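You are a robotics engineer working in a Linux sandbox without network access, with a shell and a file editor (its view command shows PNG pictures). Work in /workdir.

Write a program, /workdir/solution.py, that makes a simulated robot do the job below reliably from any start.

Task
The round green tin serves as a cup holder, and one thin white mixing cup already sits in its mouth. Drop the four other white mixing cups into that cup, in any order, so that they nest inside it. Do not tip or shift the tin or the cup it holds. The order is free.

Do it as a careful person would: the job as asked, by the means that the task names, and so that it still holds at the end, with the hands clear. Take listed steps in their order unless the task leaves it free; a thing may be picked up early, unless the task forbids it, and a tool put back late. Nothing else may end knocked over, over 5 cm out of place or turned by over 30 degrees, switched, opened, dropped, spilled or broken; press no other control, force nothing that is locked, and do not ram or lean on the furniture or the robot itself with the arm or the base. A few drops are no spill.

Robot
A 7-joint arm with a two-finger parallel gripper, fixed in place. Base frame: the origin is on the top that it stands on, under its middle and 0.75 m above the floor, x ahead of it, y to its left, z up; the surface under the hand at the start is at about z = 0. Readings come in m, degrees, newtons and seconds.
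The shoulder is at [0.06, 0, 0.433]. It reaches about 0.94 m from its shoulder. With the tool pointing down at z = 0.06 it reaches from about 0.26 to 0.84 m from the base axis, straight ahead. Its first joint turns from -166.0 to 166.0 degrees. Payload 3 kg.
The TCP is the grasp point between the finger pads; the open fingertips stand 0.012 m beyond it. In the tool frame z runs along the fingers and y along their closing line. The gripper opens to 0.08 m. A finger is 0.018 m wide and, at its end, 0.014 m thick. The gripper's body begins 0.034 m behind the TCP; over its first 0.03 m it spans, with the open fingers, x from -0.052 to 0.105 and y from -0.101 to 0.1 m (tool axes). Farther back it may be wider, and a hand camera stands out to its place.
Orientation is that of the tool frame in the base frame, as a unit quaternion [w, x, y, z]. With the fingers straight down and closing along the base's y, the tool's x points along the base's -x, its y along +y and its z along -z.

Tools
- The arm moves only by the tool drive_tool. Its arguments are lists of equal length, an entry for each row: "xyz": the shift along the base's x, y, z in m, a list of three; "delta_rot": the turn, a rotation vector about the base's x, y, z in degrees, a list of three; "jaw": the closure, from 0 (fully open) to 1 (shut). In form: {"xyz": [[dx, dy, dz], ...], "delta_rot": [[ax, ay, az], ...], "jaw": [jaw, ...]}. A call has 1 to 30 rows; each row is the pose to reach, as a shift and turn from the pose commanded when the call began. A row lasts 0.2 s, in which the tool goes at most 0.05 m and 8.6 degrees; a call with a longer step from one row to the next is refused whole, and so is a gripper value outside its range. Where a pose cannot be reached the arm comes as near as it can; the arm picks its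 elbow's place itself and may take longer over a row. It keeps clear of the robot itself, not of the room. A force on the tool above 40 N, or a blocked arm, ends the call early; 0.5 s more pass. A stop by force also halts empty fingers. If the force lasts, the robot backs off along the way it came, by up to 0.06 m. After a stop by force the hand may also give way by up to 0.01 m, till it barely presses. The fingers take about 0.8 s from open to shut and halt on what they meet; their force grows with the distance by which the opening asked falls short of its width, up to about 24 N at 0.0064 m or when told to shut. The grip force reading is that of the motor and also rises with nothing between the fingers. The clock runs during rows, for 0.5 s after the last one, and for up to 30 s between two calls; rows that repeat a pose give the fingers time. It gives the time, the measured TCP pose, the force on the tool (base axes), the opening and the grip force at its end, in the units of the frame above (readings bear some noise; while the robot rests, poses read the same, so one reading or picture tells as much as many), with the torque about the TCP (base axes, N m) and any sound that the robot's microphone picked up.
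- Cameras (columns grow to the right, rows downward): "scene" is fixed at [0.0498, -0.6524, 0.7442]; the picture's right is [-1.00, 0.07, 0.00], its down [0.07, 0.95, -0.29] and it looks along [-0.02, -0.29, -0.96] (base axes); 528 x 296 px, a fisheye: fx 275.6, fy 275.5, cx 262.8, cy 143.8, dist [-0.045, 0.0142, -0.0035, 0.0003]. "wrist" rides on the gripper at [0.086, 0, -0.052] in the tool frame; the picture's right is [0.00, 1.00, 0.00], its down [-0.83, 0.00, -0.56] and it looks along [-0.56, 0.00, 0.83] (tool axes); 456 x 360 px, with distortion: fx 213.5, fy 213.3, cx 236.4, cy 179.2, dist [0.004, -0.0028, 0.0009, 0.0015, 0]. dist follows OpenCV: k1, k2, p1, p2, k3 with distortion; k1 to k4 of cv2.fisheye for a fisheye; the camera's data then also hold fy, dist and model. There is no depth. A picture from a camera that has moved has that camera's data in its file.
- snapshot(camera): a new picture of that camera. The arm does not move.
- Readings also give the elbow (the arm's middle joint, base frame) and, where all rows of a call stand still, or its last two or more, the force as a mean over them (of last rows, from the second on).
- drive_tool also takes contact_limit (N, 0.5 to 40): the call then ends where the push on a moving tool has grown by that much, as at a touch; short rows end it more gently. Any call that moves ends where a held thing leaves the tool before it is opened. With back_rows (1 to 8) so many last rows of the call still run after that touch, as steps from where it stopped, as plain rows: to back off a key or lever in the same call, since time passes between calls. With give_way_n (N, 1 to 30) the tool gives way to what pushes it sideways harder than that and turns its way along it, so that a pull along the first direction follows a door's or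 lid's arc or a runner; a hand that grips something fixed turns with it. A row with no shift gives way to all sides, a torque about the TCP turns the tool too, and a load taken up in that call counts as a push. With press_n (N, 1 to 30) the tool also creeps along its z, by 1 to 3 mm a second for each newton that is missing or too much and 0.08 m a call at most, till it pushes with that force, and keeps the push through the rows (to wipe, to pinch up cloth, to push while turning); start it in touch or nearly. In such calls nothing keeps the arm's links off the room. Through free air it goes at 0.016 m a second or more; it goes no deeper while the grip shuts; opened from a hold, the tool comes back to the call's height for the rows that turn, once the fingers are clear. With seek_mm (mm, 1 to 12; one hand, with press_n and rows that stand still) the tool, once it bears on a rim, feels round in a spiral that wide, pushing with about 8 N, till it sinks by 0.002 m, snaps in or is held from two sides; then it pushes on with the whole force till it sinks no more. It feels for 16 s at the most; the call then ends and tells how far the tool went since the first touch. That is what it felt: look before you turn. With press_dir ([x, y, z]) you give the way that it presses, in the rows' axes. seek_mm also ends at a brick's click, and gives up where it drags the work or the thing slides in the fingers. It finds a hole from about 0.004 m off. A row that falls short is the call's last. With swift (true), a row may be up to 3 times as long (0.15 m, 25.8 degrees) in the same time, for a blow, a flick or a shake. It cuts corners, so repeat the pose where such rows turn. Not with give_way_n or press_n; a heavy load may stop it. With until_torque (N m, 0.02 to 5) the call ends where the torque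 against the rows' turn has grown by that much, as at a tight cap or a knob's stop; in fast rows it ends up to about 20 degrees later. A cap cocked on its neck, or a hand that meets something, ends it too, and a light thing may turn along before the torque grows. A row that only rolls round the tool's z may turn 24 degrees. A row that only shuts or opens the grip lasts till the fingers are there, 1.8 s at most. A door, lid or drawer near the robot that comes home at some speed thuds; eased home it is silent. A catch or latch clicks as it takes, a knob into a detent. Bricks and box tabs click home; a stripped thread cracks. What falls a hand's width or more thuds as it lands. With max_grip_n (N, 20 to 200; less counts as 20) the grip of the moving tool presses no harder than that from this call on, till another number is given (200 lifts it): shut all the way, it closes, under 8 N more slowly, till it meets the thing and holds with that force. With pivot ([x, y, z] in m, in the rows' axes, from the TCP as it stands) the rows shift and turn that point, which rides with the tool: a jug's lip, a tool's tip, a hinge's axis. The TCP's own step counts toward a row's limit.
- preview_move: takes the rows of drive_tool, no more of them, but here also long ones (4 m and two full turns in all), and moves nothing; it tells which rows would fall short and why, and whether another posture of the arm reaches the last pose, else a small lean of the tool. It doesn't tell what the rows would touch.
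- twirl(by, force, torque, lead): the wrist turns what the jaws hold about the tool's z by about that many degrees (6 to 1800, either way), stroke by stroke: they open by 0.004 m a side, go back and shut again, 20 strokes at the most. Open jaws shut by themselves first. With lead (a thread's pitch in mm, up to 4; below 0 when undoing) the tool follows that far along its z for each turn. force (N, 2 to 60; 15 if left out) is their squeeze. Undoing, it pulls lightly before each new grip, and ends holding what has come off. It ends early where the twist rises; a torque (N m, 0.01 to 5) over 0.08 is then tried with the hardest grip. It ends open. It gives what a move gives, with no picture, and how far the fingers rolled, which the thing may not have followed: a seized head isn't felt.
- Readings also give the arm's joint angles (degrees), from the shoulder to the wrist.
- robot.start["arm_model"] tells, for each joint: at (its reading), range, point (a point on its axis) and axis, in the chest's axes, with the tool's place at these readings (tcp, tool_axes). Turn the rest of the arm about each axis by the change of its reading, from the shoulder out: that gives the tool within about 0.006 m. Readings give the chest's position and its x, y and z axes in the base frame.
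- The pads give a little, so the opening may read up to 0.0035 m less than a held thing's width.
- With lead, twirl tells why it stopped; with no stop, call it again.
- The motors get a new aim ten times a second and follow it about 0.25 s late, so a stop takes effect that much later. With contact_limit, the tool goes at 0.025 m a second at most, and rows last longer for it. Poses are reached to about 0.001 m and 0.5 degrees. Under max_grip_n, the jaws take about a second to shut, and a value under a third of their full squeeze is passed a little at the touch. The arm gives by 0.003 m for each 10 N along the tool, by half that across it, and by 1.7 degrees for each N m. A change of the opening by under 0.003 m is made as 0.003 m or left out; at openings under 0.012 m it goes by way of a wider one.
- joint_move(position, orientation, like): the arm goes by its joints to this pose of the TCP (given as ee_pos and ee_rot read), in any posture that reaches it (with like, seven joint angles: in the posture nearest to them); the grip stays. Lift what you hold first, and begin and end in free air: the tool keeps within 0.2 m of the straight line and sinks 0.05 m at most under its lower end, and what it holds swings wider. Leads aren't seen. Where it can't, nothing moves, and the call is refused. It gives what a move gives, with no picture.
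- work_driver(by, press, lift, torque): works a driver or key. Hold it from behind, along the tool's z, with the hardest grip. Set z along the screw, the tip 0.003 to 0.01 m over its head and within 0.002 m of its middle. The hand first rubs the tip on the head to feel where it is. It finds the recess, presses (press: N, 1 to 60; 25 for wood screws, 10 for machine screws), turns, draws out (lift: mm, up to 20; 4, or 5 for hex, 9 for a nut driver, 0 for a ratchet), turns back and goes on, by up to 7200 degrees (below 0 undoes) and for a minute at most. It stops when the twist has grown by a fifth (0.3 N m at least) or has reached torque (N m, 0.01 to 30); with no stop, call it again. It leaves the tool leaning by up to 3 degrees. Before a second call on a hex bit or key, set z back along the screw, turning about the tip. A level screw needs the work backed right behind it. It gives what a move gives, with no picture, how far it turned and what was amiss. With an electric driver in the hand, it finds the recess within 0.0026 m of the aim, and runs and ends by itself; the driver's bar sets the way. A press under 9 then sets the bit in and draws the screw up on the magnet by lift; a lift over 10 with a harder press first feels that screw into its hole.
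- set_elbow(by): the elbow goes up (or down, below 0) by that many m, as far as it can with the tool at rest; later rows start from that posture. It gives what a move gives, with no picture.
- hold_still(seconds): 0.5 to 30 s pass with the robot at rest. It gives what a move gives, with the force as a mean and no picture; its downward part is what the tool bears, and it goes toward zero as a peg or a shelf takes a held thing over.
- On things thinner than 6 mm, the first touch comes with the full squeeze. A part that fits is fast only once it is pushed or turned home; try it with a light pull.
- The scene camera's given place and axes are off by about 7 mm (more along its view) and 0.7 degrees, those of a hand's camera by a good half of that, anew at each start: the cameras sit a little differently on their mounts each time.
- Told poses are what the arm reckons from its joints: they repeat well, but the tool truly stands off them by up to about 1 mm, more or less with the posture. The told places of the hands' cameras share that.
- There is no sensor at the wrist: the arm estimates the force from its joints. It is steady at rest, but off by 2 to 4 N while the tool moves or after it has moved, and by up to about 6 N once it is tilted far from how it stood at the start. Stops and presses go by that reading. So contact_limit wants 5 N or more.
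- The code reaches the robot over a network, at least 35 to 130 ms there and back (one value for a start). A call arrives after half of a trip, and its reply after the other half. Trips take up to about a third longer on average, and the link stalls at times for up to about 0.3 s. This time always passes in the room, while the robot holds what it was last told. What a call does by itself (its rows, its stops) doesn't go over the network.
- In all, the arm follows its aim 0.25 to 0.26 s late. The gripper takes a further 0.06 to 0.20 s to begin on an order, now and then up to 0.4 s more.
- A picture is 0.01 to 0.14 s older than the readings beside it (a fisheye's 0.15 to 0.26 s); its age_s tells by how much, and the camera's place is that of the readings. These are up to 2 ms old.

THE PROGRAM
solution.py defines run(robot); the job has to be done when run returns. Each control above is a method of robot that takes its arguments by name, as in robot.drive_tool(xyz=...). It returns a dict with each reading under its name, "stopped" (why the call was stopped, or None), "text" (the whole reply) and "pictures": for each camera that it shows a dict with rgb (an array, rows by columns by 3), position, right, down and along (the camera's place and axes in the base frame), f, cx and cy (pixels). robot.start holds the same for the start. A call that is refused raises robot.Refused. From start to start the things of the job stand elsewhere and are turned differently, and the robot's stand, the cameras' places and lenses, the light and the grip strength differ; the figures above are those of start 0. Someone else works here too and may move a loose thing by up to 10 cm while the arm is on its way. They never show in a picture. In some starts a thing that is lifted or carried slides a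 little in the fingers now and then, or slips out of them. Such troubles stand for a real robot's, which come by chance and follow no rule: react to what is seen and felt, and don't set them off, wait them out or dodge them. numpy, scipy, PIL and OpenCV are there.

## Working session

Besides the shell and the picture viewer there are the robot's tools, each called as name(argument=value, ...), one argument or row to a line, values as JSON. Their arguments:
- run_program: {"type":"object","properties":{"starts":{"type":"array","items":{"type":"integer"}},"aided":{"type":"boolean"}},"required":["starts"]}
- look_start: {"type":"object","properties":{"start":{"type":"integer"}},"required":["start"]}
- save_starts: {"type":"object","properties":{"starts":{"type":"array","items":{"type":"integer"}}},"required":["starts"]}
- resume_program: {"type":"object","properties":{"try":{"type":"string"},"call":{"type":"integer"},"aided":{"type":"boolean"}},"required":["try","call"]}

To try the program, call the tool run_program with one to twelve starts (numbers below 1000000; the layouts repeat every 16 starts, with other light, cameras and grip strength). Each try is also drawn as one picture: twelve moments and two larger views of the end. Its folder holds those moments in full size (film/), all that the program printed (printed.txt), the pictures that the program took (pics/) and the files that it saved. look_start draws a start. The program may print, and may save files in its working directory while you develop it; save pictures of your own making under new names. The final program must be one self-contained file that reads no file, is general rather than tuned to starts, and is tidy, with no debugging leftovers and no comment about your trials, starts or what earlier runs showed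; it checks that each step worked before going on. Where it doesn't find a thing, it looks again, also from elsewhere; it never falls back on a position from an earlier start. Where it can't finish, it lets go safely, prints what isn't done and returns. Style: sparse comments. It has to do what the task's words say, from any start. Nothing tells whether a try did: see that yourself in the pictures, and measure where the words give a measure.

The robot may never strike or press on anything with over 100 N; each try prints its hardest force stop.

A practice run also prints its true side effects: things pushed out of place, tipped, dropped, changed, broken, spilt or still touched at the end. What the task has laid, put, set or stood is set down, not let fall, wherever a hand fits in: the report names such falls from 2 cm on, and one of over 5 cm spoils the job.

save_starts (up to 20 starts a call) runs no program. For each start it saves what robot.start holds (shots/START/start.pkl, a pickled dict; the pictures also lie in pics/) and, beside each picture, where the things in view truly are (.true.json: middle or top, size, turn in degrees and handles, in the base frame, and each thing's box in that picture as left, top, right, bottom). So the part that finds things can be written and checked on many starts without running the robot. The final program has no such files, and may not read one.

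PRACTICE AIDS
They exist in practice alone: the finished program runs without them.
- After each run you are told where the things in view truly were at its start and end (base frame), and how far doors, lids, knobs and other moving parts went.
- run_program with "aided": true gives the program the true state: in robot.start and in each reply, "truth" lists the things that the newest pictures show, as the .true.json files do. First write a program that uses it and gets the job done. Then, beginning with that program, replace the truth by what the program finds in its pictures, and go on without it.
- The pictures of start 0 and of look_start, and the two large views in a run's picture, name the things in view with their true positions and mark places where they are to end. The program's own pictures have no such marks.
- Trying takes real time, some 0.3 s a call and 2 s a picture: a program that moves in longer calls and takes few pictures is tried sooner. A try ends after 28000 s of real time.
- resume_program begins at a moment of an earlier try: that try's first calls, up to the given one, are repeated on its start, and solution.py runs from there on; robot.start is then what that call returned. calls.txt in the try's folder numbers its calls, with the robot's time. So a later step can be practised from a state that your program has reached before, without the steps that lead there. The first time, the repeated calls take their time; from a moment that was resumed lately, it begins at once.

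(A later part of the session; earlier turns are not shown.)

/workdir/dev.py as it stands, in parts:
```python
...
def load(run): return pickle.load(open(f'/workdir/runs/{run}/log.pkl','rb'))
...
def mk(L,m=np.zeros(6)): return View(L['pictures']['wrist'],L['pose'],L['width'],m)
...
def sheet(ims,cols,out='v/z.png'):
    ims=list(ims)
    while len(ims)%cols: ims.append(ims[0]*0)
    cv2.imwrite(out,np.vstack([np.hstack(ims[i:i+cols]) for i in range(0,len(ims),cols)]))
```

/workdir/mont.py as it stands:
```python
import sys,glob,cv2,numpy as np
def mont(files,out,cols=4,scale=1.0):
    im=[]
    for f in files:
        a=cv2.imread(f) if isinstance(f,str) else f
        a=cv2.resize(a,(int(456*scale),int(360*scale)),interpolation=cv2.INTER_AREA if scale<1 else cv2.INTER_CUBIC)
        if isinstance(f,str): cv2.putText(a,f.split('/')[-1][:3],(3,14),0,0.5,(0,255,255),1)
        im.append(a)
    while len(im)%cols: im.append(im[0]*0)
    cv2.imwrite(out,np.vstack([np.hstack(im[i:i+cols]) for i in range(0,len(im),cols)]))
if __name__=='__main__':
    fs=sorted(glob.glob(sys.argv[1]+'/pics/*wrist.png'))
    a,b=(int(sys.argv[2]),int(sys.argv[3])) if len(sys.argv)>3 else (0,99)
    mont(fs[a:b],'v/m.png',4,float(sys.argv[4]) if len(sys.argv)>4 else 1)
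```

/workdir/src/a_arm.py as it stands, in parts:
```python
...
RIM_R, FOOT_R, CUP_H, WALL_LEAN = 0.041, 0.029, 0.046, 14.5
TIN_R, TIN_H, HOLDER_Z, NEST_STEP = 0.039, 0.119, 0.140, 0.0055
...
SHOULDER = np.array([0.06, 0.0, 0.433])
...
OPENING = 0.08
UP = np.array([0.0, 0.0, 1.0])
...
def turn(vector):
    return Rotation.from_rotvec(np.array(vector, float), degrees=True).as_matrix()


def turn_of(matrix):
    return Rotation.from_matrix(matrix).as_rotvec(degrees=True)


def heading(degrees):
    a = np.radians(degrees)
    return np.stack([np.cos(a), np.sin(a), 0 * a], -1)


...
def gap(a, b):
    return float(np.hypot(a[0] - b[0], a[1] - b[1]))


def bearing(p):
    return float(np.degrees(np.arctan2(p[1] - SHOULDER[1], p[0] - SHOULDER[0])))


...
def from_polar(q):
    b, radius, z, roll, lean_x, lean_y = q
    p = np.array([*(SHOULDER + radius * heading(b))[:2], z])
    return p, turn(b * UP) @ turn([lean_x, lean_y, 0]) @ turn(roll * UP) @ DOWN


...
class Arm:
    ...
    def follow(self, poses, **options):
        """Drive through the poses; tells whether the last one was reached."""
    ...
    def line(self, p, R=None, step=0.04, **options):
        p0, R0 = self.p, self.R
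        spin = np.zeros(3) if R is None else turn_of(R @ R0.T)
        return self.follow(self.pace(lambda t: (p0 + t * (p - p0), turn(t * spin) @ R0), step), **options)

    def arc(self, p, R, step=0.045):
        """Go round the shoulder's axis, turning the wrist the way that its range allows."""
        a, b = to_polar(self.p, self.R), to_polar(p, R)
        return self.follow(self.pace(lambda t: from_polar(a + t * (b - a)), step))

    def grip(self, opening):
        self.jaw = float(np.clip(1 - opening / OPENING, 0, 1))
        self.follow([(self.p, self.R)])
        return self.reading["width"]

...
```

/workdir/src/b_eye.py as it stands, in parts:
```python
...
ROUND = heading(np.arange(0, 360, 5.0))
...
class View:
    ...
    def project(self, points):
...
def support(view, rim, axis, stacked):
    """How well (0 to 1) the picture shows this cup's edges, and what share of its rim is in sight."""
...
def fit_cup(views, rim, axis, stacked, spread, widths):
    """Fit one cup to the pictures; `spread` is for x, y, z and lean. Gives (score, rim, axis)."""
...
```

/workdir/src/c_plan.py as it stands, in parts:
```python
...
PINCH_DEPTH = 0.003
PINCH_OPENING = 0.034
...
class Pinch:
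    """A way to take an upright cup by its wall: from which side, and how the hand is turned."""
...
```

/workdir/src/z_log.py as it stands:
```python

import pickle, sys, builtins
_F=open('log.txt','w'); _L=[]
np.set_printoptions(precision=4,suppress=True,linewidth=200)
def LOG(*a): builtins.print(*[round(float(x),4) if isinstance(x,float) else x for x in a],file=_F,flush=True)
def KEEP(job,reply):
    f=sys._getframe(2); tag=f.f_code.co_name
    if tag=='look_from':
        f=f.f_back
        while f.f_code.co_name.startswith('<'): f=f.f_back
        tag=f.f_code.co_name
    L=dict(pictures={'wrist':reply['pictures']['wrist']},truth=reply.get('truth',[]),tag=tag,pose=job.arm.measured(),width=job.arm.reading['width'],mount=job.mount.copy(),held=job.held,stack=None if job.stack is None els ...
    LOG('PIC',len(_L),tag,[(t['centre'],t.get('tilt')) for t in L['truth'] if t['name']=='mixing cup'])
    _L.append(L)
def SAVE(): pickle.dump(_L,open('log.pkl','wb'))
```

```bash
cd /workdir && grep CYCLE runs/009_start25/log.txt | tr -d '[](),' | cut -c6-
```

```text
 0 0 93 w 0.001 0.001 F 25.0 24.9 0.766 0.083 0.038 0.764 0.083 0.023 0 102.0 0.766 0.083 0.038 1 106.0 0.764 0.083 0.023 0 104.0 None
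 1 0.001 87 w 0.0002 0.0002 F 25.0 25.3 0.764 0.082 0.038 0.764 0.083 0.023 0 104.0 0.764 0.082 0.038 0 102.0 0.765 0.087 0.027 9 102.0 None
 2 0.002 94 w 0.0019 0.0017 F 24.8 25.5 0.765 0.083 0.038 0.765 0.086 0.023 0 102.0 0.765 0.083 0.038 0 103.0 0.765 0.083 0.023 0 104.0 None
 3 0.003 88 w 0.0036 0.0036 F 0.1 0.0 0.765 0.08 0.023 0.765 0.083 0.023 0 104.0 0.765 0.08 0.023 0 103.0 0.765 0.08 0.023 0 103.0 None
 4 0 82 w 0.0014 0.0014 F 24.5 25.0 0.763 0.082 0.038 0.765 0.08 0.023 0 103.0 0.763 0.082 0.038 1 101.0 0.763 0.082 0.023 0 100.0 None
 5 0.001 100 w 0.0026 0.0026 F 24.8 24.2 0.763 0.084 0.038 0.763 0.082 0.023 0 100.0 0.764 0.084 0.038 0 100.0 0.764 0.084 0.023 0 100.0 None
 6 0.002 107 w 0.0019 0.0019 F 1.8 1.8 0.761 0.082 0.038 0.764 0.084 0.023 0 100.0 0.761 0.082 0.038 1 96.0 0.762 0.083 0.023 0 96.0 None
 7 0.003 83 w 0.0037 0.0037 F 0.0 0.0 0.762 0.083 0.023 0.762 0.083 0.023 0 96.0 0.762 0.083 0.023 0 97.0 0.762 0.083 0.023 0 97.0 None
 8 0 101 w 0.0026 0.0026 F 24.6 24.9 0.765 0.083 0.038 0.762 0.083 0.023 0 97.0 0.765 0.083 0.038 2 101.0 0.764 0.083 0.023 0 99.0 None
 9 0.001 94 w 0.0026 0.0026 F 24.9 24.9 0.762 0.083 0.038 0.764 0.083 0.023 0 99.0 0.762 0.083 0.038 1 96.0 0.763 0.084 0.023 0 96.0 None
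 10 0.002 104 w 0.0031 0.0031 F 0.0 0.1 0.764 0.08 0.023 0.763 0.084 0.023 0 96.0 0.764 0.08 0.023 0 95.0 0.764 0.08 0.023 0 95.0 None
 11 0.003 93 w 0.0039 0.0039 F 0.1 0.1 0.764 0.079 0.023 0.764 0.08 0.023 0 95.0 0.764 0.079 0.023 0 94.0 0.764 0.079 0.023 0 94.0 None
 12 0 103 w 0.0017 0.0017 F 24.9 25.0 0.764 0.083 0.038 0.764 0.079 0.023 0 94.0 0.764 0.083 0.038 0 93.0 0.764 0.084 0.023 0 92.0 None
 13 0.001 102 w 0.0009 0.0009 F 25.1 25.2 0.762 0.083 0.038 0.764 0.084 0.023 0 92.0 0.762 0.083 0.038 1 89.0 0.763 0.084 0.023 0 88.0 None
 14 0.002 104 w 0.0017 0.0017 F 0.0 0.1 0.765 0.079 0.023 0.763 0.084 0.023 0 88.0 0.765 0.079 0.023 0 89.0 0.765 0.079 0.023 0 89.0 None
 15 0.003 78 w 0.0032 0.0032 F 0.1 0.0 0.764 0.078 0.023 0.765 0.079 0.023 0 89.0 0.764 0.078 0.023 0 90.0 0.764 0.078 0.023 0 90.0 None
 16 0 86 w 0.0026 0.0026 F 25.1 24.8 0.764 0.083 0.037 0.764 0.078 0.023 0 90.0 0.764 0.083 0.037 0 88.0 0.764 0.084 0.023 0 89.0 None
 17 0.001 107 w 0.0007 0.0005 F 25.1 24.9 0.766 0.085 0.038 0.764 0.084 0.023 0 89.0 0.766 0.085 0.038 1 91.0 0.764 0.088 0.023 0 92.0 None
 18 0.002 91 w 0.0029 0.0029 F 4.5 5.0 0.765 0.083 0.038 0.764 0.088 0.023 0 92.0 0.765 0.083 0.038 0 92.0 0.765 0.083 0.023 0 92.0 None
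 19 0.003 106 w 0.0037 0.0037 F 0.0 0.1 0.765 0.081 0.023 0.765 0.083 0.023 0 92.0 0.765 0.081 0.023 0 91.0 0.765 0.081 0.023 0 91.0 None
 20 0 85 w 0.002 0.002 F 25.4 25.0 0.765 0.081 0.038 0.765 0.081 0.023 0 91.0 0.765 0.081 0.038 0 93.0 0.765 0.081 0.023 0 93.0 None
 21 0.001 80 w 0.0002 0.0002 F 25.2 25.1 0.765 0.083 0.039 0.765 0.081 0.023 0 93.0 0.765 0.083 0.039 0 95.0 0.765 0.083 0.023 0 95.0 None
 22 0.002 87 w 0.0024 0.0024 F 0.3 0.6 0.765 0.083 0.038 0.765 0.083 0.023 0 95.0 0.765 0.084 0.038 0 96.0 0.765 0.084 0.023 0 96.0 None
 23 0.003 78 w 0.0027 0.0027 F 0.1 0.1 0.764 0.081 0.023 0.765 0.084 0.023 0 96.0 0.764 0.081 0.023 0 94.0 0.764 0.081 0.023 0 94.0 None
```

```bash
cd /workdir && cat > src/e4.py <<'EOF'

import json
CONFIGS=[(0.003,0,200),(-0.004,0,200),(0.009,0,200),(0.016,0,200),(0.003,0,20),(0.003,20,200),(-0.007,0,200)]
N=280
def run(robot):
    global PINCH_DEPTH
    arm=Arm(robot); rng=np.random.default_rng(int(1000*abs(robot.start['ee_pos'][1]))); out=open('data.jsonl','w')
    def cups(L): return [t for t in L['truth'] if t['name']=='mixing cup']
    def me(c): return min(cups(arm.reading),key=lambda t:np.linalg.norm(np.array(t['centre'])-c))
    def go(p,R,n=2,**o):
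        p0,R0=arm.p,arm.R; s=turn_of(R@R0.T); n=max(n,int(np.linalg.norm(s)/7)+1,int(np.linalg.norm(p-p0)/0.04)+1)
        return arm.follow([(p0+(i+1)/n*(p-p0),turn((i+1)/n*s)@R0) for i in range(n)],**o)
    tin=[np.array([*t['top'][:2],HOLDER_Z]) for t in robot.start['truth'] if t['name']=='cup'][0]
    b=bearing(tin)
    arm.arc(*from_polar([b,0.48,0.32,0,0,12])); L=robot.snapshot(camera='wrist')
    c=min([np.array(t['centre']) for t in cups(L) if t['centre'][2]<0.03],key=lambda x:abs(gap(x,SHOULDER)-0.72)); home=c.copy()
    for k in range(N):
        cfg=CONFIGS[k%len(CONFIGS)]; PINCH_DEPTH,pitch,F=cfg
        side=b+90+rng.uniform(-15,15); rim=np.array([*c[:2],CUP_H])
        pin=Pinch(rim+[*rng.normal(0,0.0012,2),rng.uniform(-.001,.001)],side,1,pitch,0)
        arm.jaw=1-PINCH_OPENING/OPENING
        near=pin.p-(0.022+PINCH_DEPTH)*pin.R[:,2]
        if not k: arm.arc(near+0.1*UP,pin.R)
        go(near,pin.R); t0=me(c); x=np.array(t0['centre'])
        if gap(x,c)>0.003: c=x; continue
        go(pin.p,pin.R); arm.jaw=1.0; arm.follow([(arm.p,arm.R)],max_grip_n=F); r0=arm.reading
        ok=go(pin.p+(home-c)*[1,1,0]+0.015*UP,pin.R); r1=arm.reading; t1=me(home)
        arm.grip(0.022); st=arm.reading['stopped']; t2=me(home)
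        go(arm.p-(0.03+PINCH_DEPTH)*arm.R[:,2],arm.R); t3=me(home)
        out.write(json.dumps(dict(cfg=cfg,side=side,ok=bool(ok),w=r1['width'],F=r1['grasp_force'],st=st,t=[(t['centre'],t['tilt'],t['yaw']) for t in (t0,t1,t2,t3)]))+'\n'); out.flush()
        c=np.array(t3['centre'])
        if t3['tilt']>20 or gap(c,home)>0.08: print('ended',k,cfg); break
EOF
cat src/a_arm.py src/c_plan.py src/e4.py src/z_log.py > solution.py
cat > st.py <<'EOF'
import json,glob,sys,numpy as np,collections
D=[json.loads(l) for f in glob.glob(f'runs/{sys.argv[1]}_*/data.jsonl') for l in open(f)]
by=collections.defaultdict(list)
for d in D:
    t=d['t']; o=np.array([np.cos(np.radians(d['side'])),np.sin(np.radians(d['side']))])
    d['held']=t[1][0][2]>0.03
    d['drag']=1000*(np.array(t[2][0])-t[1][0])[:2]@o; d['mv']=1000*np.hypot(*(np.array(t[2][0])-t[1][0])[:2]); d['tilt']=t[2][1]; d['ph']=(d['side']-t[1][2])%30
    by[tuple(d['cfg'])].append(d)
for k,v in by.items():
    h=[d for d in v if d['held']]
    print(k,'n',len(v),'held',len(h),'mv>2.5',sum(d['mv']>2.5 for d in h),'mv>6',sum(d['mv']>6 for d in h),'hang',sum(d['tilt']>3 for d in h),'stop',sum(bool(d['st']) for d in h),'w',np.percentile([d['w']*1000 for d in h],[10,50,90]).round(1),'F',np.percentile([d['F'] for d in h],[10,50]).round(),'tilt held',np.percentile([d['t'][1][1] for d in h],[50,95]))
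h=[d for d in D if d['held']]
for name,edges in(('ph',np.arange(0,31,3)),('w',np.array([0,.0001,.0005,.001,.0015,.002,.0025,.01]))):
    print(name,[(round(float(a),4),sum(a<=d[name]<b for d in h),sum(bool(a<=d[name]<b and (d['mv']>2.5 or d['tilt']>3)) for d in h)) for a,b in zip(edges,edges[1:])])
EOF
```

```text
(no output)
```

run_program(
  starts=[25,27,23],
  aided=true,
)

```text
start 25: the program ran to its end; ended at 1773 s after 1673 calls; force stops 3, the hardest at 40 N; side effects: none; picture: runs/010_start25/film.png
truly, at the start (base frame, m): mixing cup middle [0.588, -0.039, 0.023], turned 103.0 degrees; cup top [0.45, 0.02, 0.1], turned 0.0 degrees; mixing cup middle [0.341, 0.0, 0.023], turned -124.0 degrees; mixing cup middle [0.496, 0.12, 0.023], turned -12.0 degrees; mixing cup middle [0.764, 0.083, 0.023], turned 102.0 degrees; mixing cup middle [0.45, 0.02, 0.117], turned 0.0 degrees; tea tin middle [0.45, 0.02, 0.06], turned 0.0 degrees
truly, at the end (base frame, m): mixing cup middle [0.588, -0.039, 0.023], turned 103.0 degrees; cup top [0.45, 0.02, 0.1], turned 0.0 degrees; mixing cup middle [0.341, 0.0, 0.023], turned -124.0 degrees; mixing cup middle [0.496, 0.12, 0.023], turned -12.0 degrees; mixing cup middle [0.763, 0.084, 0.023], turned -54.0 degrees; tweezers leg middle [0.761, 0.182, 0.004], turned to -0.0 degrees (shut 0.0, open 6.0); tweezers middle [0.77, 0.189, 0.005], turned 4.0 degrees; charging tile middle [0.785, 0.243, 0.003], turned 0.0 degrees; charger start button middle [0.814, 0.297, 0.027], slid to -0.0 (shut 0.0, open 0.002); battery charger middle [0.77, 0.33, 0.013], turned 0.0 degrees; soldering iron middle [0.615, 0.266, 0.033], turned 0.0 degrees; soldering iron rest middle [0.615, 0.285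, 0.021], turned -180.0 degrees; servo tester middle [0.935, 0.27, 0.026], turned 0.0 degrees; circuit board jig middle [0.5, 0.215, 0.007], turned 0.0 degrees; servo plug middle [1.036, 0.136, 0.005], turned 35.0 degrees; mixing cup middle [0.45, 0.02, 0.117], turned 0.0 degrees
truly, parts that move: tweezers leg turns from 0 (shut) to 6 (open) degrees: -0 at the start, -0 to -0 on the way, -0 at the end; fume fan rotor turns from 0 (shut) to 360 (open) degrees: -0 at the start, -0 to -0 on the way, -0 at the end; servo tester dial turns from 0 (shut) to 140 (open) degrees: 0 at the start, 0 to 0 on the way, 0 at the end; charger current dial turns from 0 (shut) to 100 (open) degrees: 0 at the start, 0 to 0 on the way, 0 at the end; servo tester switch turns from -22 (shut) to 22 (open) degrees: -22 at the start, -22 to -22 on the way, -22 at the end; test servo horn turns from -60 (shut) to 60 (open) degrees: -20 at the start, -20 to -20 on the way, -20 at the end; charger start button slides from 0 (shut) to 2 (open) mm: -0 at the start, -0 to -0 on the way, -0 at the end

start 27: the program ran to its end; ended at 1576 s after 1461 calls; force stops 1, the hardest at 40 N; side effects: none; picture: runs/010_start27/film.png
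truly, at the start (base frame, m): mixing cup middle [0.562, -0.057, 0.023], turned 125.0 degrees; cup top [0.45, 0.02, 0.1], turned 0.0 degrees; mixing cup middle [0.234, 0.031, 0.023], turned -82.0 degrees; mixing cup middle [0.587, 0.078, 0.023], turned 12.0 degrees; mixing cup middle [0.745, 0.109, 0.023], turned -32.0 degrees; mixing cup middle [0.45, 0.02, 0.117], turned 0.0 degrees; tea tin middle [0.45, 0.02, 0.06], turned 0.0 degrees
truly, at the end (base frame, m): mixing cup middle [0.562, -0.057, 0.023], turned 125.0 degrees; cup top [0.45, 0.02, 0.1], turned 0.0 degrees; mixing cup middle [0.234, 0.031, 0.023], turned -82.0 degrees; mixing cup middle [0.587, 0.078, 0.023], turned 12.0 degrees; mixing cup middle [0.679, -0.013, 0.023], turned 82.0 degrees; tweezers leg middle [0.761, 0.182, 0.004], turned to -0.0 degrees (shut 0.0, open 6.0); tweezers middle [0.77, 0.189, 0.005], turned 4.0 degrees; charging tile middle [0.785, 0.243, 0.003], turned 0.0 degrees; charger start button middle [0.814, 0.297, 0.027], slid to -0.0 (shut 0.0, open 0.002); battery charger middle [0.77, 0.33, 0.013], turned 0.0 degrees; soldering iron middle [0.615, 0.266, 0.033], turned 0.0 degrees; servo tester dial middle [0.919, 0.256, 0.036], turned to 0.0 degrees (shut 0.0, open 140.0); soldering iron rest middle [0.615, 0.285, 0.021], turned -180.0 degrees; servo tester switch middle [0.957, 0.248, 0.039], turned to -22.0 degrees (shut -22.0, open 22.0); servo tester middle [0.935, 0.27, 0.026], turned 0.0 degrees; circuit board jig middle [0.5, 0.215, 0.007], turned 0.0 degrees
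truly, parts that move: tweezers leg turns from 0 (shut) to 6 (open) degrees: -0 at the start, -0 to -0 on the way, -0 at the end; fume fan rotor turns from 0 (shut) to 360 (open) degrees: -0 at the start, -0 to -0 on the way, -0 at the end; charger current dial turns from 0 (shut) to 100 (open) degrees: 0 at the start, 0 to 0 on the way, 0 at the end; servo tester dial turns from 0 (shut) to 140 (open) degrees: 0 at the start, 0 to 0 on the way, 0 at the end; servo tester switch turns from -22 (shut) to 22 (open) degrees: -22 at the start, -22 to -22 on the way, -22 at the end; test servo horn turns from -60 (shut) to 60 (open) degrees: -20 at the start, -20 to -20 on the way, -20 at the end; charger start button slides from 0 (shut) to 2 (open) mm: -0 at the start, -0 to -0 on the way, -0 at the end
ended 242 (0.003, 0, 20)

start 23: the program ran to its end; ended at 1869 s after 1673 calls; force stops 5, the hardest at 40 N; side effects: none; picture: runs/010_start23/film.png
truly, at the start (base frame, m): mixing cup middle [0.306, 0.029, 0.023], turned 1.0 degrees; cup top [0.45, -0.02, 0.1], turned 180.0 degrees; mixing cup middle [0.813, -0.009, 0.023], turned 53.0 degrees; mixing cup middle [0.348, -0.086, 0.023], turned -177.0 degrees; mixing cup middle [0.192, -0.112, 0.023], turned -172.0 degrees; mixing cup middle [0.45, -0.02, 0.117], turned 180.0 degrees; tea tin middle [0.45, -0.02, 0.06], turned 180.0 degrees
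truly, at the end (base frame, m): mixing cup middle [0.306, 0.029, 0.023], turned 1.0 degrees; cup top [0.45, -0.02, 0.1], turned 180.0 degrees; mixing cup middle [0.814, -0.007, 0.023], turned 66.0 degrees; mixing cup middle [0.348, -0.086, 0.023], turned -177.0 degrees; mixing cup middle [0.192, -0.112, 0.023], turned -172.0 degrees; sponge middle [0.7, -0.185, 0.016]; nail brush middle [0.91, -0.205, 0.017], turned -90.0 degrees; top tool chest drawer middle [0.75, -0.068, -0.201], slid to 0.0 (shut 0.0, open 0.375); large gear middle [0.6, -0.2, 0.008], turned 180.0 degrees; crawler wheel middle [1.045, -0.23, 0.021], turned -129.0 degrees; ultrasonic bath middle [0.76, -0.309, 0.065], turned 180.0 degrees; ultrasonic bath lid middle [0.76, -0.33, 0.146], turned 180.0 degrees; small gear middle [0.54, -0.195, 0.008], turned 180.0 degrees; mixing cup middle [0.45, -0.02, 0.117], turned 180.0 degrees; tea tin middle [0.45, -0.02, 0.06], turned 180.0 degrees; kitchen scale tare button middle [0.925, -0.349, 0.019], slid to -0.0 (shut 0.0, open 0.002)
truly, parts that move: ultrasonic bath start button slides from 0 (shut) to 2 (open) mm: -0 at the start, -0 to -0 on the way, -0 at the end; fume fan rotor turns from 0 (shut) to 360 (open) degrees: -0 at the start, -0 to -0 on the way, -0 at the end; top tool chest drawer slides from 0 (shut) to 375 (open) mm: 0 at the start, 0 to 0 on the way, 0 at the end; second tool chest drawer slides from 0 (shut) to 375 (open) mm: 0 at the start, 0 to 0 on the way, 0 at the end; kitchen scale tare button slides from 0 (shut) to 2 (open) mm: -0 at the start, -0 to -0 on the way, -0 at the end
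```

```bash
cd /workdir && python st.py 010
```

```text
(0.009, 0, 200) n 115 held 114 mv>2.5 15 mv>6 3 hang 0 stop 3 w [0.4 1.8 2.6] F [25. 28.] tilt held [1. 1.]
(0.016, 0, 200) n 115 held 115 mv>2.5 14 mv>6 4 hang 2 stop 3 w [0.5 1.9 2.6] F [25. 28.] tilt held [1. 1.]
(0.003, 0, 20) n 115 held 115 mv>2.5 20 mv>6 2 hang 4 stop 2 w [0.4 1.9 2.6] F [17. 21.] tilt held [0. 1.]
(0.003, 20, 200) n 114 held 41 mv>2.5 12 mv>6 6 hang 0 stop 0 w [0.8 1.7 2.8] F [25. 28.] tilt held [2. 3.]
(-0.007, 0, 200) n 114 held 114 mv>2.5 72 mv>6 29 hang 0 stop 0 w [0.  1.2 1.9] F [25. 28.] tilt held [1. 2.]
(0.003, 0, 200) n 113 held 113 mv>2.5 22 mv>6 8 hang 3 stop 1 w [0.2 1.6 2.4] F [25. 28.] tilt held [0. 1.]
(-0.004, 0, 200) n 113 held 113 mv>2.5 55 mv>6 11 hang 0 stop 0 w [0.  1.6 2.2] F [25. 28.] tilt held [1. 2.]
ph [(0.0, np.int64(69), 16), (3.0, np.int64(56), 23), (6.0, np.int64(62), 15), (9.0, np.int64(74), 28), (12.0, np.int64(110), 29), (15.0, np.int64(136), 48), (18.0, np.int64(47), 9), (21.0, np.int64(57), 15), (24.0, np.int64(57), 13), (27.0, np.int64(57), 14)]
w [(0.0, np.int64(43), 20), (0.0001, np.int64(85), 27), (0.0005, np.int64(100), 31), (0.001, np.int64(107), 35), (0.0015, np.int64(114), 37), (0.002, np.int64(196), 47), (0.0025, np.int64(80), 13)]
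```

```bash
cd /workdir && cat >> st.py <<'EOF'
for k,v in by.items():
    print(k,'drag',sorted(round(d['drag']) for d in v if d['held'] and d['mv']>4))
print([(d['cfg'],round(d['drag']),d['tilt'],d['t'][2][0][2],bool(d['st']),d['t'][3][1],d['t'][3][0][2],round(1000*np.hypot(*(np.array(d['t'][3][0])-d['t'][2][0])[:2]))) for d in h if d['tilt']>3 or d['st'] or d['t'][2][0][2]>0.025])
print([(d['w'],d['F'],d['ok'],d['t'][:2]) for d in D if not d['held']][:4])
EOF
python st.py 010 | tail -9 | cut -c1-1500
```

```text
(0.009, 0, 200) drag [-37, -6, -5, -4, -3, -2, -1, 0, 5]
(0.016, 0, 200) drag [-43, -5, -3, -2, -2, -1, 0, 1, 9]
(0.003, 0, 20) drag [-130, -21, -4, -4, -3, -3, -2, 0, 4]
(0.003, 20, 200) drag [-6, -5, -5, -3, -1, -1, 0, 2]
(-0.007, 0, 200) drag [-5, -2, -1, 0, 1, 3, 3, 3, 3, 4, 4, 4, 4, 4, 4, 4, 4, 4, 4, 5, 5, 5, 5, 5, 5, 5, 5, 5, 5, 6, 6, 6, 6, 6, 6, 6, 6, 7, 7, 7, 7, 7, 8, 8, 8, 8, 8, 8, 9, 9, 9, 9, 10, 11, 12, 14]
(0.003, 0, 200) drag [-59, -16, -16, -8, -4, -4, -3, -2, -2, -1, 1, 2, 3, 4, 4, 4, 4, 6]
(-0.004, 0, 200) drag [-4, 1, 1, 2, 2, 2, 3, 3, 4, 4, 4, 4, 4, 4, 4, 4, 4, 4, 5, 5, 5, 5, 5, 5, 6, 6, 6, 7, 8, 9, 9, 11, 12, 14]
[([0.003, 0, 20], 3, 8, 0.027, False, 0, 0.023, 1), ([0.003, 0, 20], 1, 0, 0.023, True, 0, 0.023, 0), ([0.009, 0, 200], -3, 0, 0.023, True, 0, 0.023, 0), ([0.003, 0, 200], -8, 0, 0.023, True, 0, 0.023, 0), ([0.003, 0, 20], 4, 9, 0.027, False, 0, 0.023, 5), ([0.003, 0, 200], 4, 10, 0.028, False, 0, 0.023, 1), ([0.003, 0, 20], 3, 7, 0.026, False, 0, 0.023, 1), ([0.003, 0, 200], 4, 8, 0.027, False, 0, 0.023, 2), ([0.009, 0, 200], -1, 0, 0.023, True, 0, 0.023, 0), ([0.003, 0, 200], 4, 9, 0.027, False, 0, 0.023, 1), ([0.016, 0, 200], 1, 0, 0.023, True, 0, 0.023, 0), ([0.003, 0, 20], 4, 8, 0.027, False, 0, 0.023, 1), ([0.016, 0, 200], -1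, 0, 0.023, True, 0, 0.023, 0), ([0.016, 0, 200], 3, 7, 0.027, False, 0, 0.023, 2), ([0.003, 0, 20], 1, 0, 0.023, True, 0, 0.023, 0), ([0.009, 0, 200], -3, 0, 0.023, True, 0, 0.023, 0), ([0.016, 0, 200], 9, 6, 0.026, False, 0, 0.023, 3), ([0.016, 0, 200], -1, 0, 0.023, True, 0, 0.023, 0)]
[(0.0, 17.4, False, [[[0.766, 0.081, 0.023], 0, 106.0], [[0.766, 0.081, 0.023], 0, 106.0]]), (0.0, 19.8, False, [[[0.763, 0.086, 0.023], 0, 126.0], [[0.763, 0.086, 0.023], 0, 126.0]]), (0.0, 17.7, False, [[[0.764, 0.082, 0.023], 0, 139.0], [[0.764, 0.082, 0.023], 0, 139.0]]), (0.0, 20.2, False, [[[0.763, 0.084, 0.023], 0, 139.0], [[0.763, 0.084, 0.023], 0, 139.0]])]
```

```bash
cd /workdir && python - <<'EOF'
s=open('src/e4.py').read()
s=s.replace("CONFIGS=[(0.003,0,200),(-0.004,0,200),(0.009,0,200),(0.016,0,200),(0.003,0,20),(0.003,20,200),(-0.007,0,200)]","CONFIGS=[(-0.004,0,200),(-0.002,0,200),(0.0,0,200)]")
s=s.replace("N=280","N=300")
s=s.replace("""        ok=go(pin.p+(home-c)""","""        t5=None; lost=None
        if SLIP:
            if not (arm.line(pin.p+0.18*UP) and arm.line(pin.p+0.18*UP-0.15*heading(b)) and arm.line(pin.p+0.18*UP) and arm.line(pin.p+0.03*UP)):
                lost=arm.reading['stopped']; z=arm.p[2]; robot.hold_still(seconds=1.5); arm.line(np.array([*arm.p[:2],0.26])); arm.jaw=0; arm.arc(*from_polar([b,0.55,0.3,0,0,8])); arm.reading=dict(arm.reading,truth=robot.snapshot(camera='wrist')['truth'])
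                t3=min([t for t in cups(arm.reading) if all(np.linalg.norm(np.array(t['centre'])-o)>0.02 for o in others)],key=lambda t:gap(t['centre'],c),default=None); LOG('LOST',cfg,round(z,3),lost,t3 and (t3['centre'],t3['tilt']))
                if not t3 or t3['tilt']>20 or t3['centre'][2]>0.03 or gap(t3['centre'],home)>0.2: print('ended',k,t3); break
                c=np.array(t3['centre']); arm.arc(near+0.15*UP,pin.R); continue
        ok=go(pin.p+(home-c)""")
s=s.replace("home=c.copy()\n","home=c.copy(); SLIP=abs(c[1]-0.066)<0.002; others=[np.array(t['centre']) for t in cups(L) if gap(t['centre'],c)>0.01]\n")
s=s.replace("    for k in range(N):\n        cfg=CONFIGS[k%len(CONFIGS)];","    CF=[(-0.004,0,200),(-0.001,0,200),(0.003,0,200)] if SLIP else CONFIGS\n    for k in range(180 if SLIP else N):\n        cfg=CF[k%len(CF)];")
s=s.replace("dict(cfg=cfg,","dict(cfg=[*cfg,bool(SLIP)],")
open('src/e4.py','w').write(s)
s=open('st.py').read()
s=s[:s.index("h=[d for d in D if d['held']]")]+"""
for k,v in by.items():
    print(k,'violent',[(round(d['drag']),bool(d['st'])) for d in v if d['held'] and (d['st'] or d['drag']<-7 or d['mv']>15)],'z held',np.percentile([d['t'][1][0][2] for d in v],[0,2,10,50]))
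"""
open('st.py','w').write(s)
EOF
cat src/a_arm.py src/c_plan.py src/e4.py src/z_log.py > solution.py
```

```text
(no output)
```

run_program(
  starts=[25,23,26],
  aided=true,
)

```text
start 25: the program ran to its end; ended at 1862 s after 1803 calls; force stops 2, the hardest at 40 N; side effects: none; picture: runs/011_start25/film.png
truly, at the start (base frame, m): mixing cup middle [0.588, -0.039, 0.023], turned 103.0 degrees; cup top [0.45, 0.02, 0.1], turned 0.0 degrees; mixing cup middle [0.341, 0.0, 0.023], turned -124.0 degrees; mixing cup middle [0.496, 0.12, 0.023], turned -12.0 degrees; mixing cup middle [0.764, 0.083, 0.023], turned 102.0 degrees; mixing cup middle [0.45, 0.02, 0.117], turned 0.0 degrees; tea tin middle [0.45, 0.02, 0.06], turned 0.0 degrees
truly, at the end (base frame, m): mixing cup middle [0.588, -0.039, 0.023], turned 103.0 degrees; cup top [0.45, 0.02, 0.1], turned 0.0 degrees; mixing cup middle [0.341, 0.0, 0.023], turned -124.0 degrees; mixing cup middle [0.496, 0.12, 0.023], turned -12.0 degrees; mixing cup middle [0.765, 0.084, 0.023], turned 51.0 degrees; tweezers leg middle [0.761, 0.182, 0.004], turned to -0.0 degrees (shut 0.0, open 6.0); tweezers middle [0.77, 0.189, 0.005], turned 4.0 degrees; charging tile middle [0.785, 0.243, 0.003], turned 0.0 degrees; servo tester dial middle [0.919, 0.256, 0.036], turned to 0.0 degrees (shut 0.0, open 140.0); battery charger middle [0.77, 0.33, 0.013], turned 0.0 degrees; servo tester switch middle [0.957, 0.248, 0.039], turned to -22.0 degrees (shut -22.0, open 22.0); servo tester middle [0.935, 0.27, 0.026], turned 0.0 degrees; soldering iron middle [0.615, 0.266, 0.033], turned 0.0 degrees; soldering iron rest middle [0.615, 0.285, 0.021], turned -180.0 degrees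; servo plug middle [1.036, 0.136, 0.005], turned 35.0 degrees; circuit board jig middle [0.5, 0.215, 0.007], turned 0.0 degrees
truly, parts that move: tweezers leg turns from 0 (shut) to 6 (open) degrees: -0 at the start, -0 to -0 on the way, -0 at the end; fume fan rotor turns from 0 (shut) to 360 (open) degrees: -0 at the start, -0 to -0 on the way, -0 at the end; servo tester dial turns from 0 (shut) to 140 (open) degrees: 0 at the start, 0 to 0 on the way, 0 at the end; charger current dial turns from 0 (shut) to 100 (open) degrees: 0 at the start, 0 to 0 on the way, 0 at the end; servo tester switch turns from -22 (shut) to 22 (open) degrees: -22 at the start, -22 to -22 on the way, -22 at the end; test servo horn turns from -60 (shut) to 60 (open) degrees: -20 at the start, -20 to -20 on the way, -20 at the end

start 23: the program ran to its end; ended at 1970 s after 1803 calls; force stops 0; side effects: none; picture: runs/011_start23/film.png
truly, at the start (base frame, m): mixing cup middle [0.306, 0.029, 0.023], turned 1.0 degrees; cup top [0.45, -0.02, 0.1], turned 180.0 degrees; mixing cup middle [0.813, -0.009, 0.023], turned 53.0 degrees; mixing cup middle [0.348, -0.086, 0.023], turned -177.0 degrees; mixing cup middle [0.192, -0.112, 0.023], turned -172.0 degrees; mixing cup middle [0.45, -0.02, 0.117], turned 180.0 degrees; tea tin middle [0.45, -0.02, 0.06], turned 180.0 degrees
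truly, at the end (base frame, m): mixing cup middle [0.306, 0.029, 0.023], turned 1.0 degrees; cup top [0.45, -0.02, 0.1], turned 180.0 degrees; mixing cup middle [0.814, -0.01, 0.023], turned -52.0 degrees; mixing cup middle [0.348, -0.086, 0.023], turned -177.0 degrees; mixing cup middle [0.192, -0.112, 0.023], turned -172.0 degrees; sponge middle [0.7, -0.185, 0.016]; nail brush middle [0.91, -0.205, 0.017], turned -90.0 degrees; top tool chest drawer middle [0.75, -0.068, -0.201], slid to 0.0 (shut 0.0, open 0.375); large gear middle [0.6, -0.2, 0.008], turned 180.0 degrees; ultrasonic bath middle [0.76, -0.309, 0.065], turned 180.0 degrees; mixing cup middle [0.45, -0.02, 0.117], turned 180.0 degrees; crawler wheel middle [1.045, -0.23, 0.021], turned -129.0 degrees; small gear middle [0.54, -0.195, 0.008], turned 180.0 degrees; tea tin middle [0.45, -0.02, 0.06], turned 180.0 degrees; ultrasonic bath lid middle [0.76, -0.33, 0.146], turned 180.0 degrees; second tool chest drawer middle [0.75, -0.068, -0.316], slid to 0.0 (shut 0.0, open 0.375)
truly, parts that move: ultrasonic bath start button slides from 0 (shut) to 2 (open) mm: -0 at the start, -0 to -0 on the way, -0 at the end; fume fan rotor turns from 0 (shut) to 360 (open) degrees: -0 at the start, -0 to -0 on the way, -0 at the end; top tool chest drawer slides from 0 (shut) to 375 (open) mm: 0 at the start, 0 to 0 on the way, 0 at the end; second tool chest drawer slides from 0 (shut) to 375 (open) mm: 0 at the start, 0 to 0 on the way, 0 at the end

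start 26: the program ran to its end; ended at 1770 s after 1272 calls; force stops 0; side effects: none; picture: runs/011_start26/film.png
truly, at the start (base frame, m): mixing cup middle [0.777, 0.066, 0.023], turned -116.0 degrees; cup top [0.45, 0.02, 0.1], turned 0.0 degrees; mixing cup middle [0.218, 0.077, 0.023], turned -101.0 degrees; mixing cup middle [0.584, 0.087, 0.023], turned -140.0 degrees; mixing cup middle [0.92, 0.12, 0.023], turned 42.0 degrees; fume fan switch middle [0.372, 0.325, 0.143], turned to -22.0 degrees (shut -22.0, open 22.0); spray can middle [0.52, 0.56, 0.661], turned 0.0 degrees; fume fan middle [0.37, 0.33, 0.065], turned 20.0 degrees; soldering heat dial middle [0.502, 0.434, 0.075], turned to 0.0 degrees (shut 0.0, open 140.0); soldering station switch middle [0.548, 0.427, 0.077], turned to -22.0 degrees (shut -22.0, open 22.0); top left parts cabinet drawer middle [0.471, 0.691, 0.233], slid to 0.0 (shut 0.0, open 0.125); shock absorber middle [0.451, 0.681, 0.213], turned 90.0 degrees; shock absorber middle [0.491, 0.681, 0.213], turned 90.0 degrees; spray can middle [0.6, 0.56, 0.661], turned 20.0 degrees; solder reel middle [0.483, 0.31, 0.013], turned 0.0 degrees; soldering station middle [0.52, 0.456, 0.032], turned 0.0 degrees
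truly, at the end (base frame, m): mixing cup middle [0.799, 0.143, 0.023], turned 149.0 degrees; cup top [0.45, 0.02, 0.1], turned 0.0 degrees; mixing cup middle [0.218, 0.077, 0.023], turned -101.0 degrees; mixing cup middle [0.584, 0.087, 0.023], turned -140.0 degrees; mixing cup middle [0.92, 0.12, 0.023], turned 42.0 degrees; tweezers leg middle [0.761, 0.182, 0.004], turned to -0.0 degrees (shut 0.0, open 6.0); tweezers middle [0.77, 0.189, 0.005], turned 4.0 degrees; charging tile middle [0.785, 0.243, 0.003], turned 0.0 degrees; servo tester dial middle [0.919, 0.256, 0.036], turned to 0.0 degrees (shut 0.0, open 140.0); servo tester switch middle [0.957, 0.248, 0.039], turned to -22.0 degrees (shut -22.0, open 22.0); battery charger middle [0.77, 0.33, 0.013], turned 0.0 degrees; servo tester middle [0.935, 0.27, 0.026], turned 0.0 degrees; soldering iron middle [0.615, 0.266, 0.033], turned 0.0 degrees; soldering iron rest middle [0.615, 0.285, 0.021], turned -180.0 degrees; circuit board jig middle [0.5, 0.215, 0.007], turned 0.0 degrees; mixing cup middle [0.45, 0.02, 0.117], turned 0.0 degrees
truly, parts that move: fume fan switch turns from -22 (shut) to 22 (open) degrees: -22 at the start, -22 to -22 on the way, -22 at the end; soldering heat dial turns from 0 (shut) to 140 (open) degrees: 0 at the start, 0 to 0 on the way, 0 at the end; soldering station switch turns from -22 (shut) to 22 (open) degrees: -22 at the start, -22 to -22 on the way, -22 at the end; top left parts cabinet drawer slides from 0 (shut) to 125 (open) mm: 0 at the start, 0 to 0 on the way, 0 at the end; tweezers leg turns from 0 (shut) to 6 (open) degrees: -0 at the start, -0 to -0 on the way, -0 at the end; fume fan rotor turns from 0 (shut) to 360 (open) degrees: -0 at the start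, -0 to -0 on the way, -0 at the end; servo tester dial turns from 0 (shut) to 140 (open) degrees: 0 at the start, 0 to 0 on the way, 0 at the end; servo tester switch turns from -22 (shut) to 22 (open) degrees: -22 at the start, -22 to -22 on the way, -22 at the end
ended 126 (-0.004, 0, 200)
```

```bash
cd /workdir && python st.py 011; grep LOST runs/011_start26/log.txt | sed 's/; the commanded pose is now the measured one//'
```

```text
(-0.004, 0, 200, False) n 200 held 199 mv>2.5 103 mv>6 28 hang 0 stop 0 w [0.  1.2 2.2] F [24. 26.] tilt held [1. 2.]
(-0.002, 0, 200, False) n 200 held 200 mv>2.5 72 mv>6 22 hang 0 stop 0 w [0.  1.4 2.2] F [25. 31.] tilt held [0. 1.]
(0.0, 0, 200, False) n 200 held 200 mv>2.5 55 mv>6 8 hang 2 stop 2 w [0.2 1.6 2.4] F [25. 31.] tilt held [1. 1.]
(-0.001, 0, 200, True) n 39 held 37 mv>2.5 17 mv>6 6 hang 0 stop 0 w [0.  0.6 1.9] F [36. 38.] tilt held [1. 4.]
(0.003, 0, 200, True) n 31 held 31 mv>2.5 11 mv>6 1 hang 0 stop 0 w [0.  0.4 2.2] F [35. 38.] tilt held [1. 3.]
(-0.004, 0, 200, True) n 37 held 34 mv>2.5 21 mv>6 4 hang 0 stop 0 w [0.  0.7 2. ] F [36. 38.] tilt held [1. 4.]
(-0.004, 0, 200, False) violent [] z held [0.023 0.037 0.037 0.038]
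(-0.002, 0, 200, False) violent [] z held [0.037 0.037 0.037 0.038]
(0.0, 0, 200, False) violent [(2, True), (2, True), (-8, False), (-8, False)] z held [0.037 0.037 0.037 0.038]
(-0.001, 0, 200, True) violent [] z held [0.023   0.02604 0.032   0.038  ]
(0.003, 0, 200, True) violent [] z held [0.032  0.0326 0.033  0.038 ]
(-0.004, 0, 200, True) violent [] z held [0.023 0.023 0.035 0.038]
LOST (0.003, 0, 200) 0.222 stopped in row 7: the held thing left the tool ([0.763, 0.094, 0.023], 0)
LOST (-0.004, 0, 200) 0.229 stopped in row 6: the held thing left the tool ([0.77, 0.131, 0.023], 0)
LOST (-0.001, 0, 200) 0.078 stopped in row 6: the held thing left the tool ([0.777, 0.07, 0.023], 0)
LOST (-0.004, 0, 200) 0.152 stopped in row 3: the held thing left the tool ([0.797, 0.097, 0.023], 0)
LOST (0.003, 0, 200) 0.222 stopped in row 7: the held thing left the tool ([0.781, 0.062, 0.023], 0)
LOST (0.003, 0, 200) 0.137 stopped in row 3: the held thing left the tool ([0.776, 0.055, 0.023], 0)
LOST (-0.004, 0, 200) 0.11 stopped in row 4: the held thing left the tool ([0.773, 0.058, 0.023], 0)
LOST (0.003, 0, 200) 0.222 stopped in row 7: the held thing left the tool ([0.809, 0.124, 0.023], 0)
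LOST (0.003, 0, 200) 0.224 stopped in row 7: the held thing left the tool ([0.758, 0.087, 0.023], 0)
LOST (-0.004, 0, 200) 0.229 stopped in row 6: the held thing left the tool ([0.767, 0.147, 0.023], 0)
LOST (-0.004, 0, 200) 0.231 stopped in row 7: the held thing left the tool ([0.79, 0.1, 0.023], 0)
LOST (0.003, 0, 200) 0.223 stopped in row 6: the held thing left the tool ([0.799, 0.059, 0.023], 0)
LOST (-0.001, 0, 200) 0.076 stopped in row 6: the held thing left the tool ([0.767, 0.074, 0.023], 0)
LOST (0.003, 0, 200) 0.223 stopped in row 6: the held thing left the tool ([0.777, 0.084, 0.023], 0)
LOST (-0.001, 0, 200) 0.228 stopped in row 7: the held thing left the tool ([0.82, 0.058, 0.023], 0)
LOST (0.003, 0, 200) 0.224 stopped in row 7: the held thing left the tool ([0.815, 0.111, 0.023], 0)
LOST (0.003, 0, 200) 0.224 stopped in row 4: the held thing left the tool ([0.742, 0.042, 0.023], 0)
LOST (0.003, 0, 200) 0.129 stopped in row 4: the held thing left the tool ([0.781, 0.054, 0.023], 0)
LOST (0.003, 0, 200) 0.223 stopped in row 7: the held thing left the tool ([0.799, 0.143, 0.023], 0)
```

```bash
cd /workdir && cat > t.py <<'EOF'
from dev import *
from mont import mont
log=load('006_start29')
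c=np.array([0.114,-0.136,0.046]); ims=[]
for i,L in enumerate(log):
    if 13<=i<=22:
        v=mk(L,L['mount']); u=v.project(c); print(i,L['tag'],u.round(),fit_cup([v],c,UP,False,(.002,.002,.001,0),(2,1.4,1))[0],support(v,c,UP,False))
        if 0<u[0]<456 and -30<u[1]<360:
            im=v.rgb[...,::-1].copy()
            for q in v.project(c+RIM_R*ROUND[::4]): cv2.circle(im,tuple(np.round(q).astype(int).tolist()),1,(255,0,0),-1)
            cv2.polylines(im,[np.round(v.project(np.array([[0.145,-0.145,0.1],[0.145,0.0,0.1]]))).astype(np.int32),np.round(v.project(np.array([[0.145,-0.145,0.1],[0.05,-0.145,0.1]]))).astype(np.int32)],False,(0,255,0),1)
            ims.append(im)
sheet(ims[:6],3)
EOF
python t.py
```

```text
13 measure_stack [397. 155.] 0.1793126719996359 (0.17070971906945223, 1.0)
14 confirm [316. 132.] 0.22916850857586998 (0.22086797682928813, 1.0)
15 confirm [369. 177.] 0.6675255336440146 (0.6011612628207799, 1.0)
16 survey [203.  49.] 0.4086414072835634 (0.4013824045817578, 1.0)
17 survey [ 184. -205.] 0.0 (0.0, 0.0)
18 survey [-121. -179.] 0.0 (0.0, 0.0)
19 survey [160.  18.] 0.48105765521025995 (0.38596833561727384, 0.6805555555555556)
20 survey [ 120. -229.] 0.0 (0.0, 0.0)
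21 survey [251.  53.] 0.47820054198019 (0.4492024358476944, 1.0)
22 survey [ 258. -196.] 0.0 (0.0, 0.0)
```

View /workdir/v/z.png

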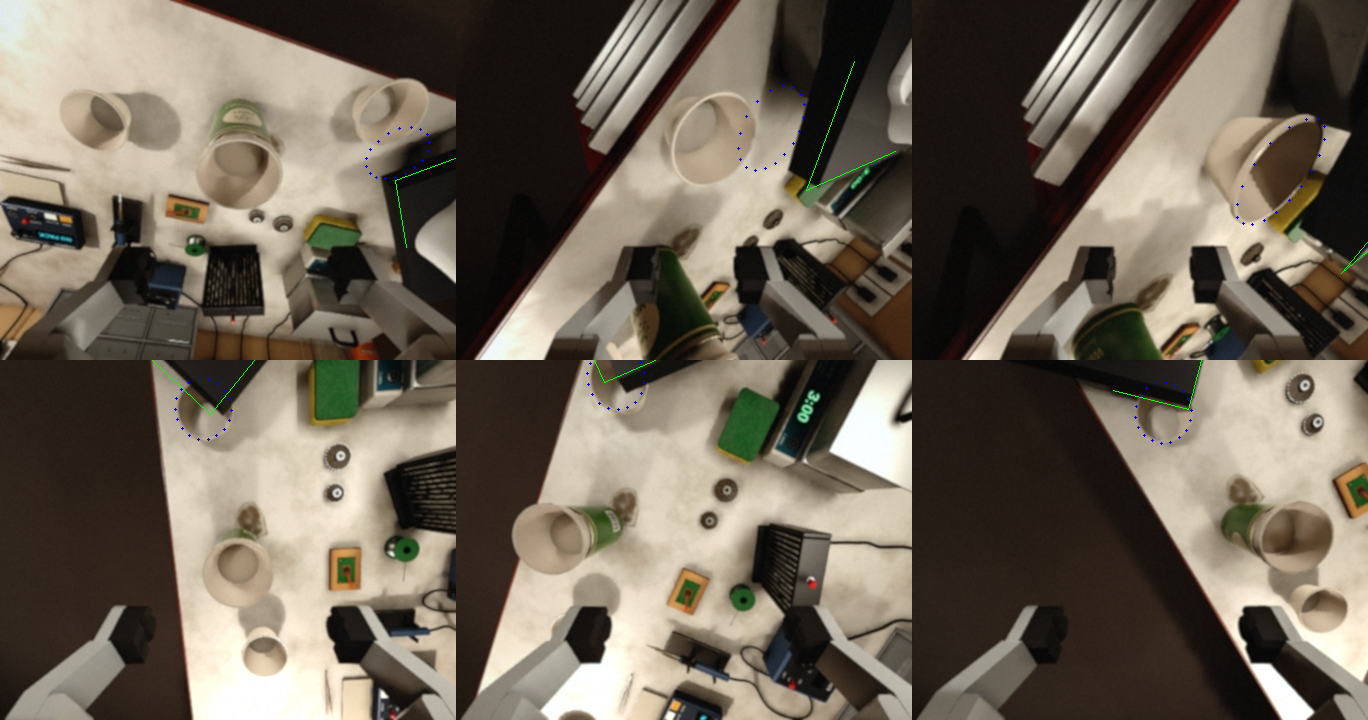

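```bash
cd /workdir && cat > t.py <<'EOF'
from dev import *
ims=[]
for run,i,c in(('006_start29',14,(0.145,-0.145)),('006_start29',15,(0.145,-0.145)),('006_start29',16,(0.145,-0.145)),('006_start29',21,(0.145,-0.145)),('006_start23',21,(0.145,-0.145)),('006_start23',22,(0.145,-0.145))):
    L=load(run)[i]; v=mk(L,L['mount']); c=v.project(np.array([*c,0.09])); c=np.clip(c,[75,75],[381,285]); k=3;size=150
    M=np.array([[k,0,k*(size/2-c[0])],[0,k,k*(size/2-c[1])]])
    im=cv2.warpAffine((255*(v.rgb[...,::-1]/255.)**0.5).astype(np.uint8),M,(450,450),flags=cv2.INTER_CUBIC)
    for z,col in((0.1,(0,255,0)),(0.08,(0,0,255))):
        P=np.array([[0.14,y,z] for y in np.arange(0,-0.141,-0.01)]+[[x,-0.14,z] for x in np.arange(0.13,0,-0.01)])
        for u in v.project(P): cv2.circle(im,tuple(np.round(M@[*u,1]).astype(int).tolist()),2,col,-1)
    ims.append(im)
sheet(ims,3)
EOF
python t.py
```

```text
(no output)
```

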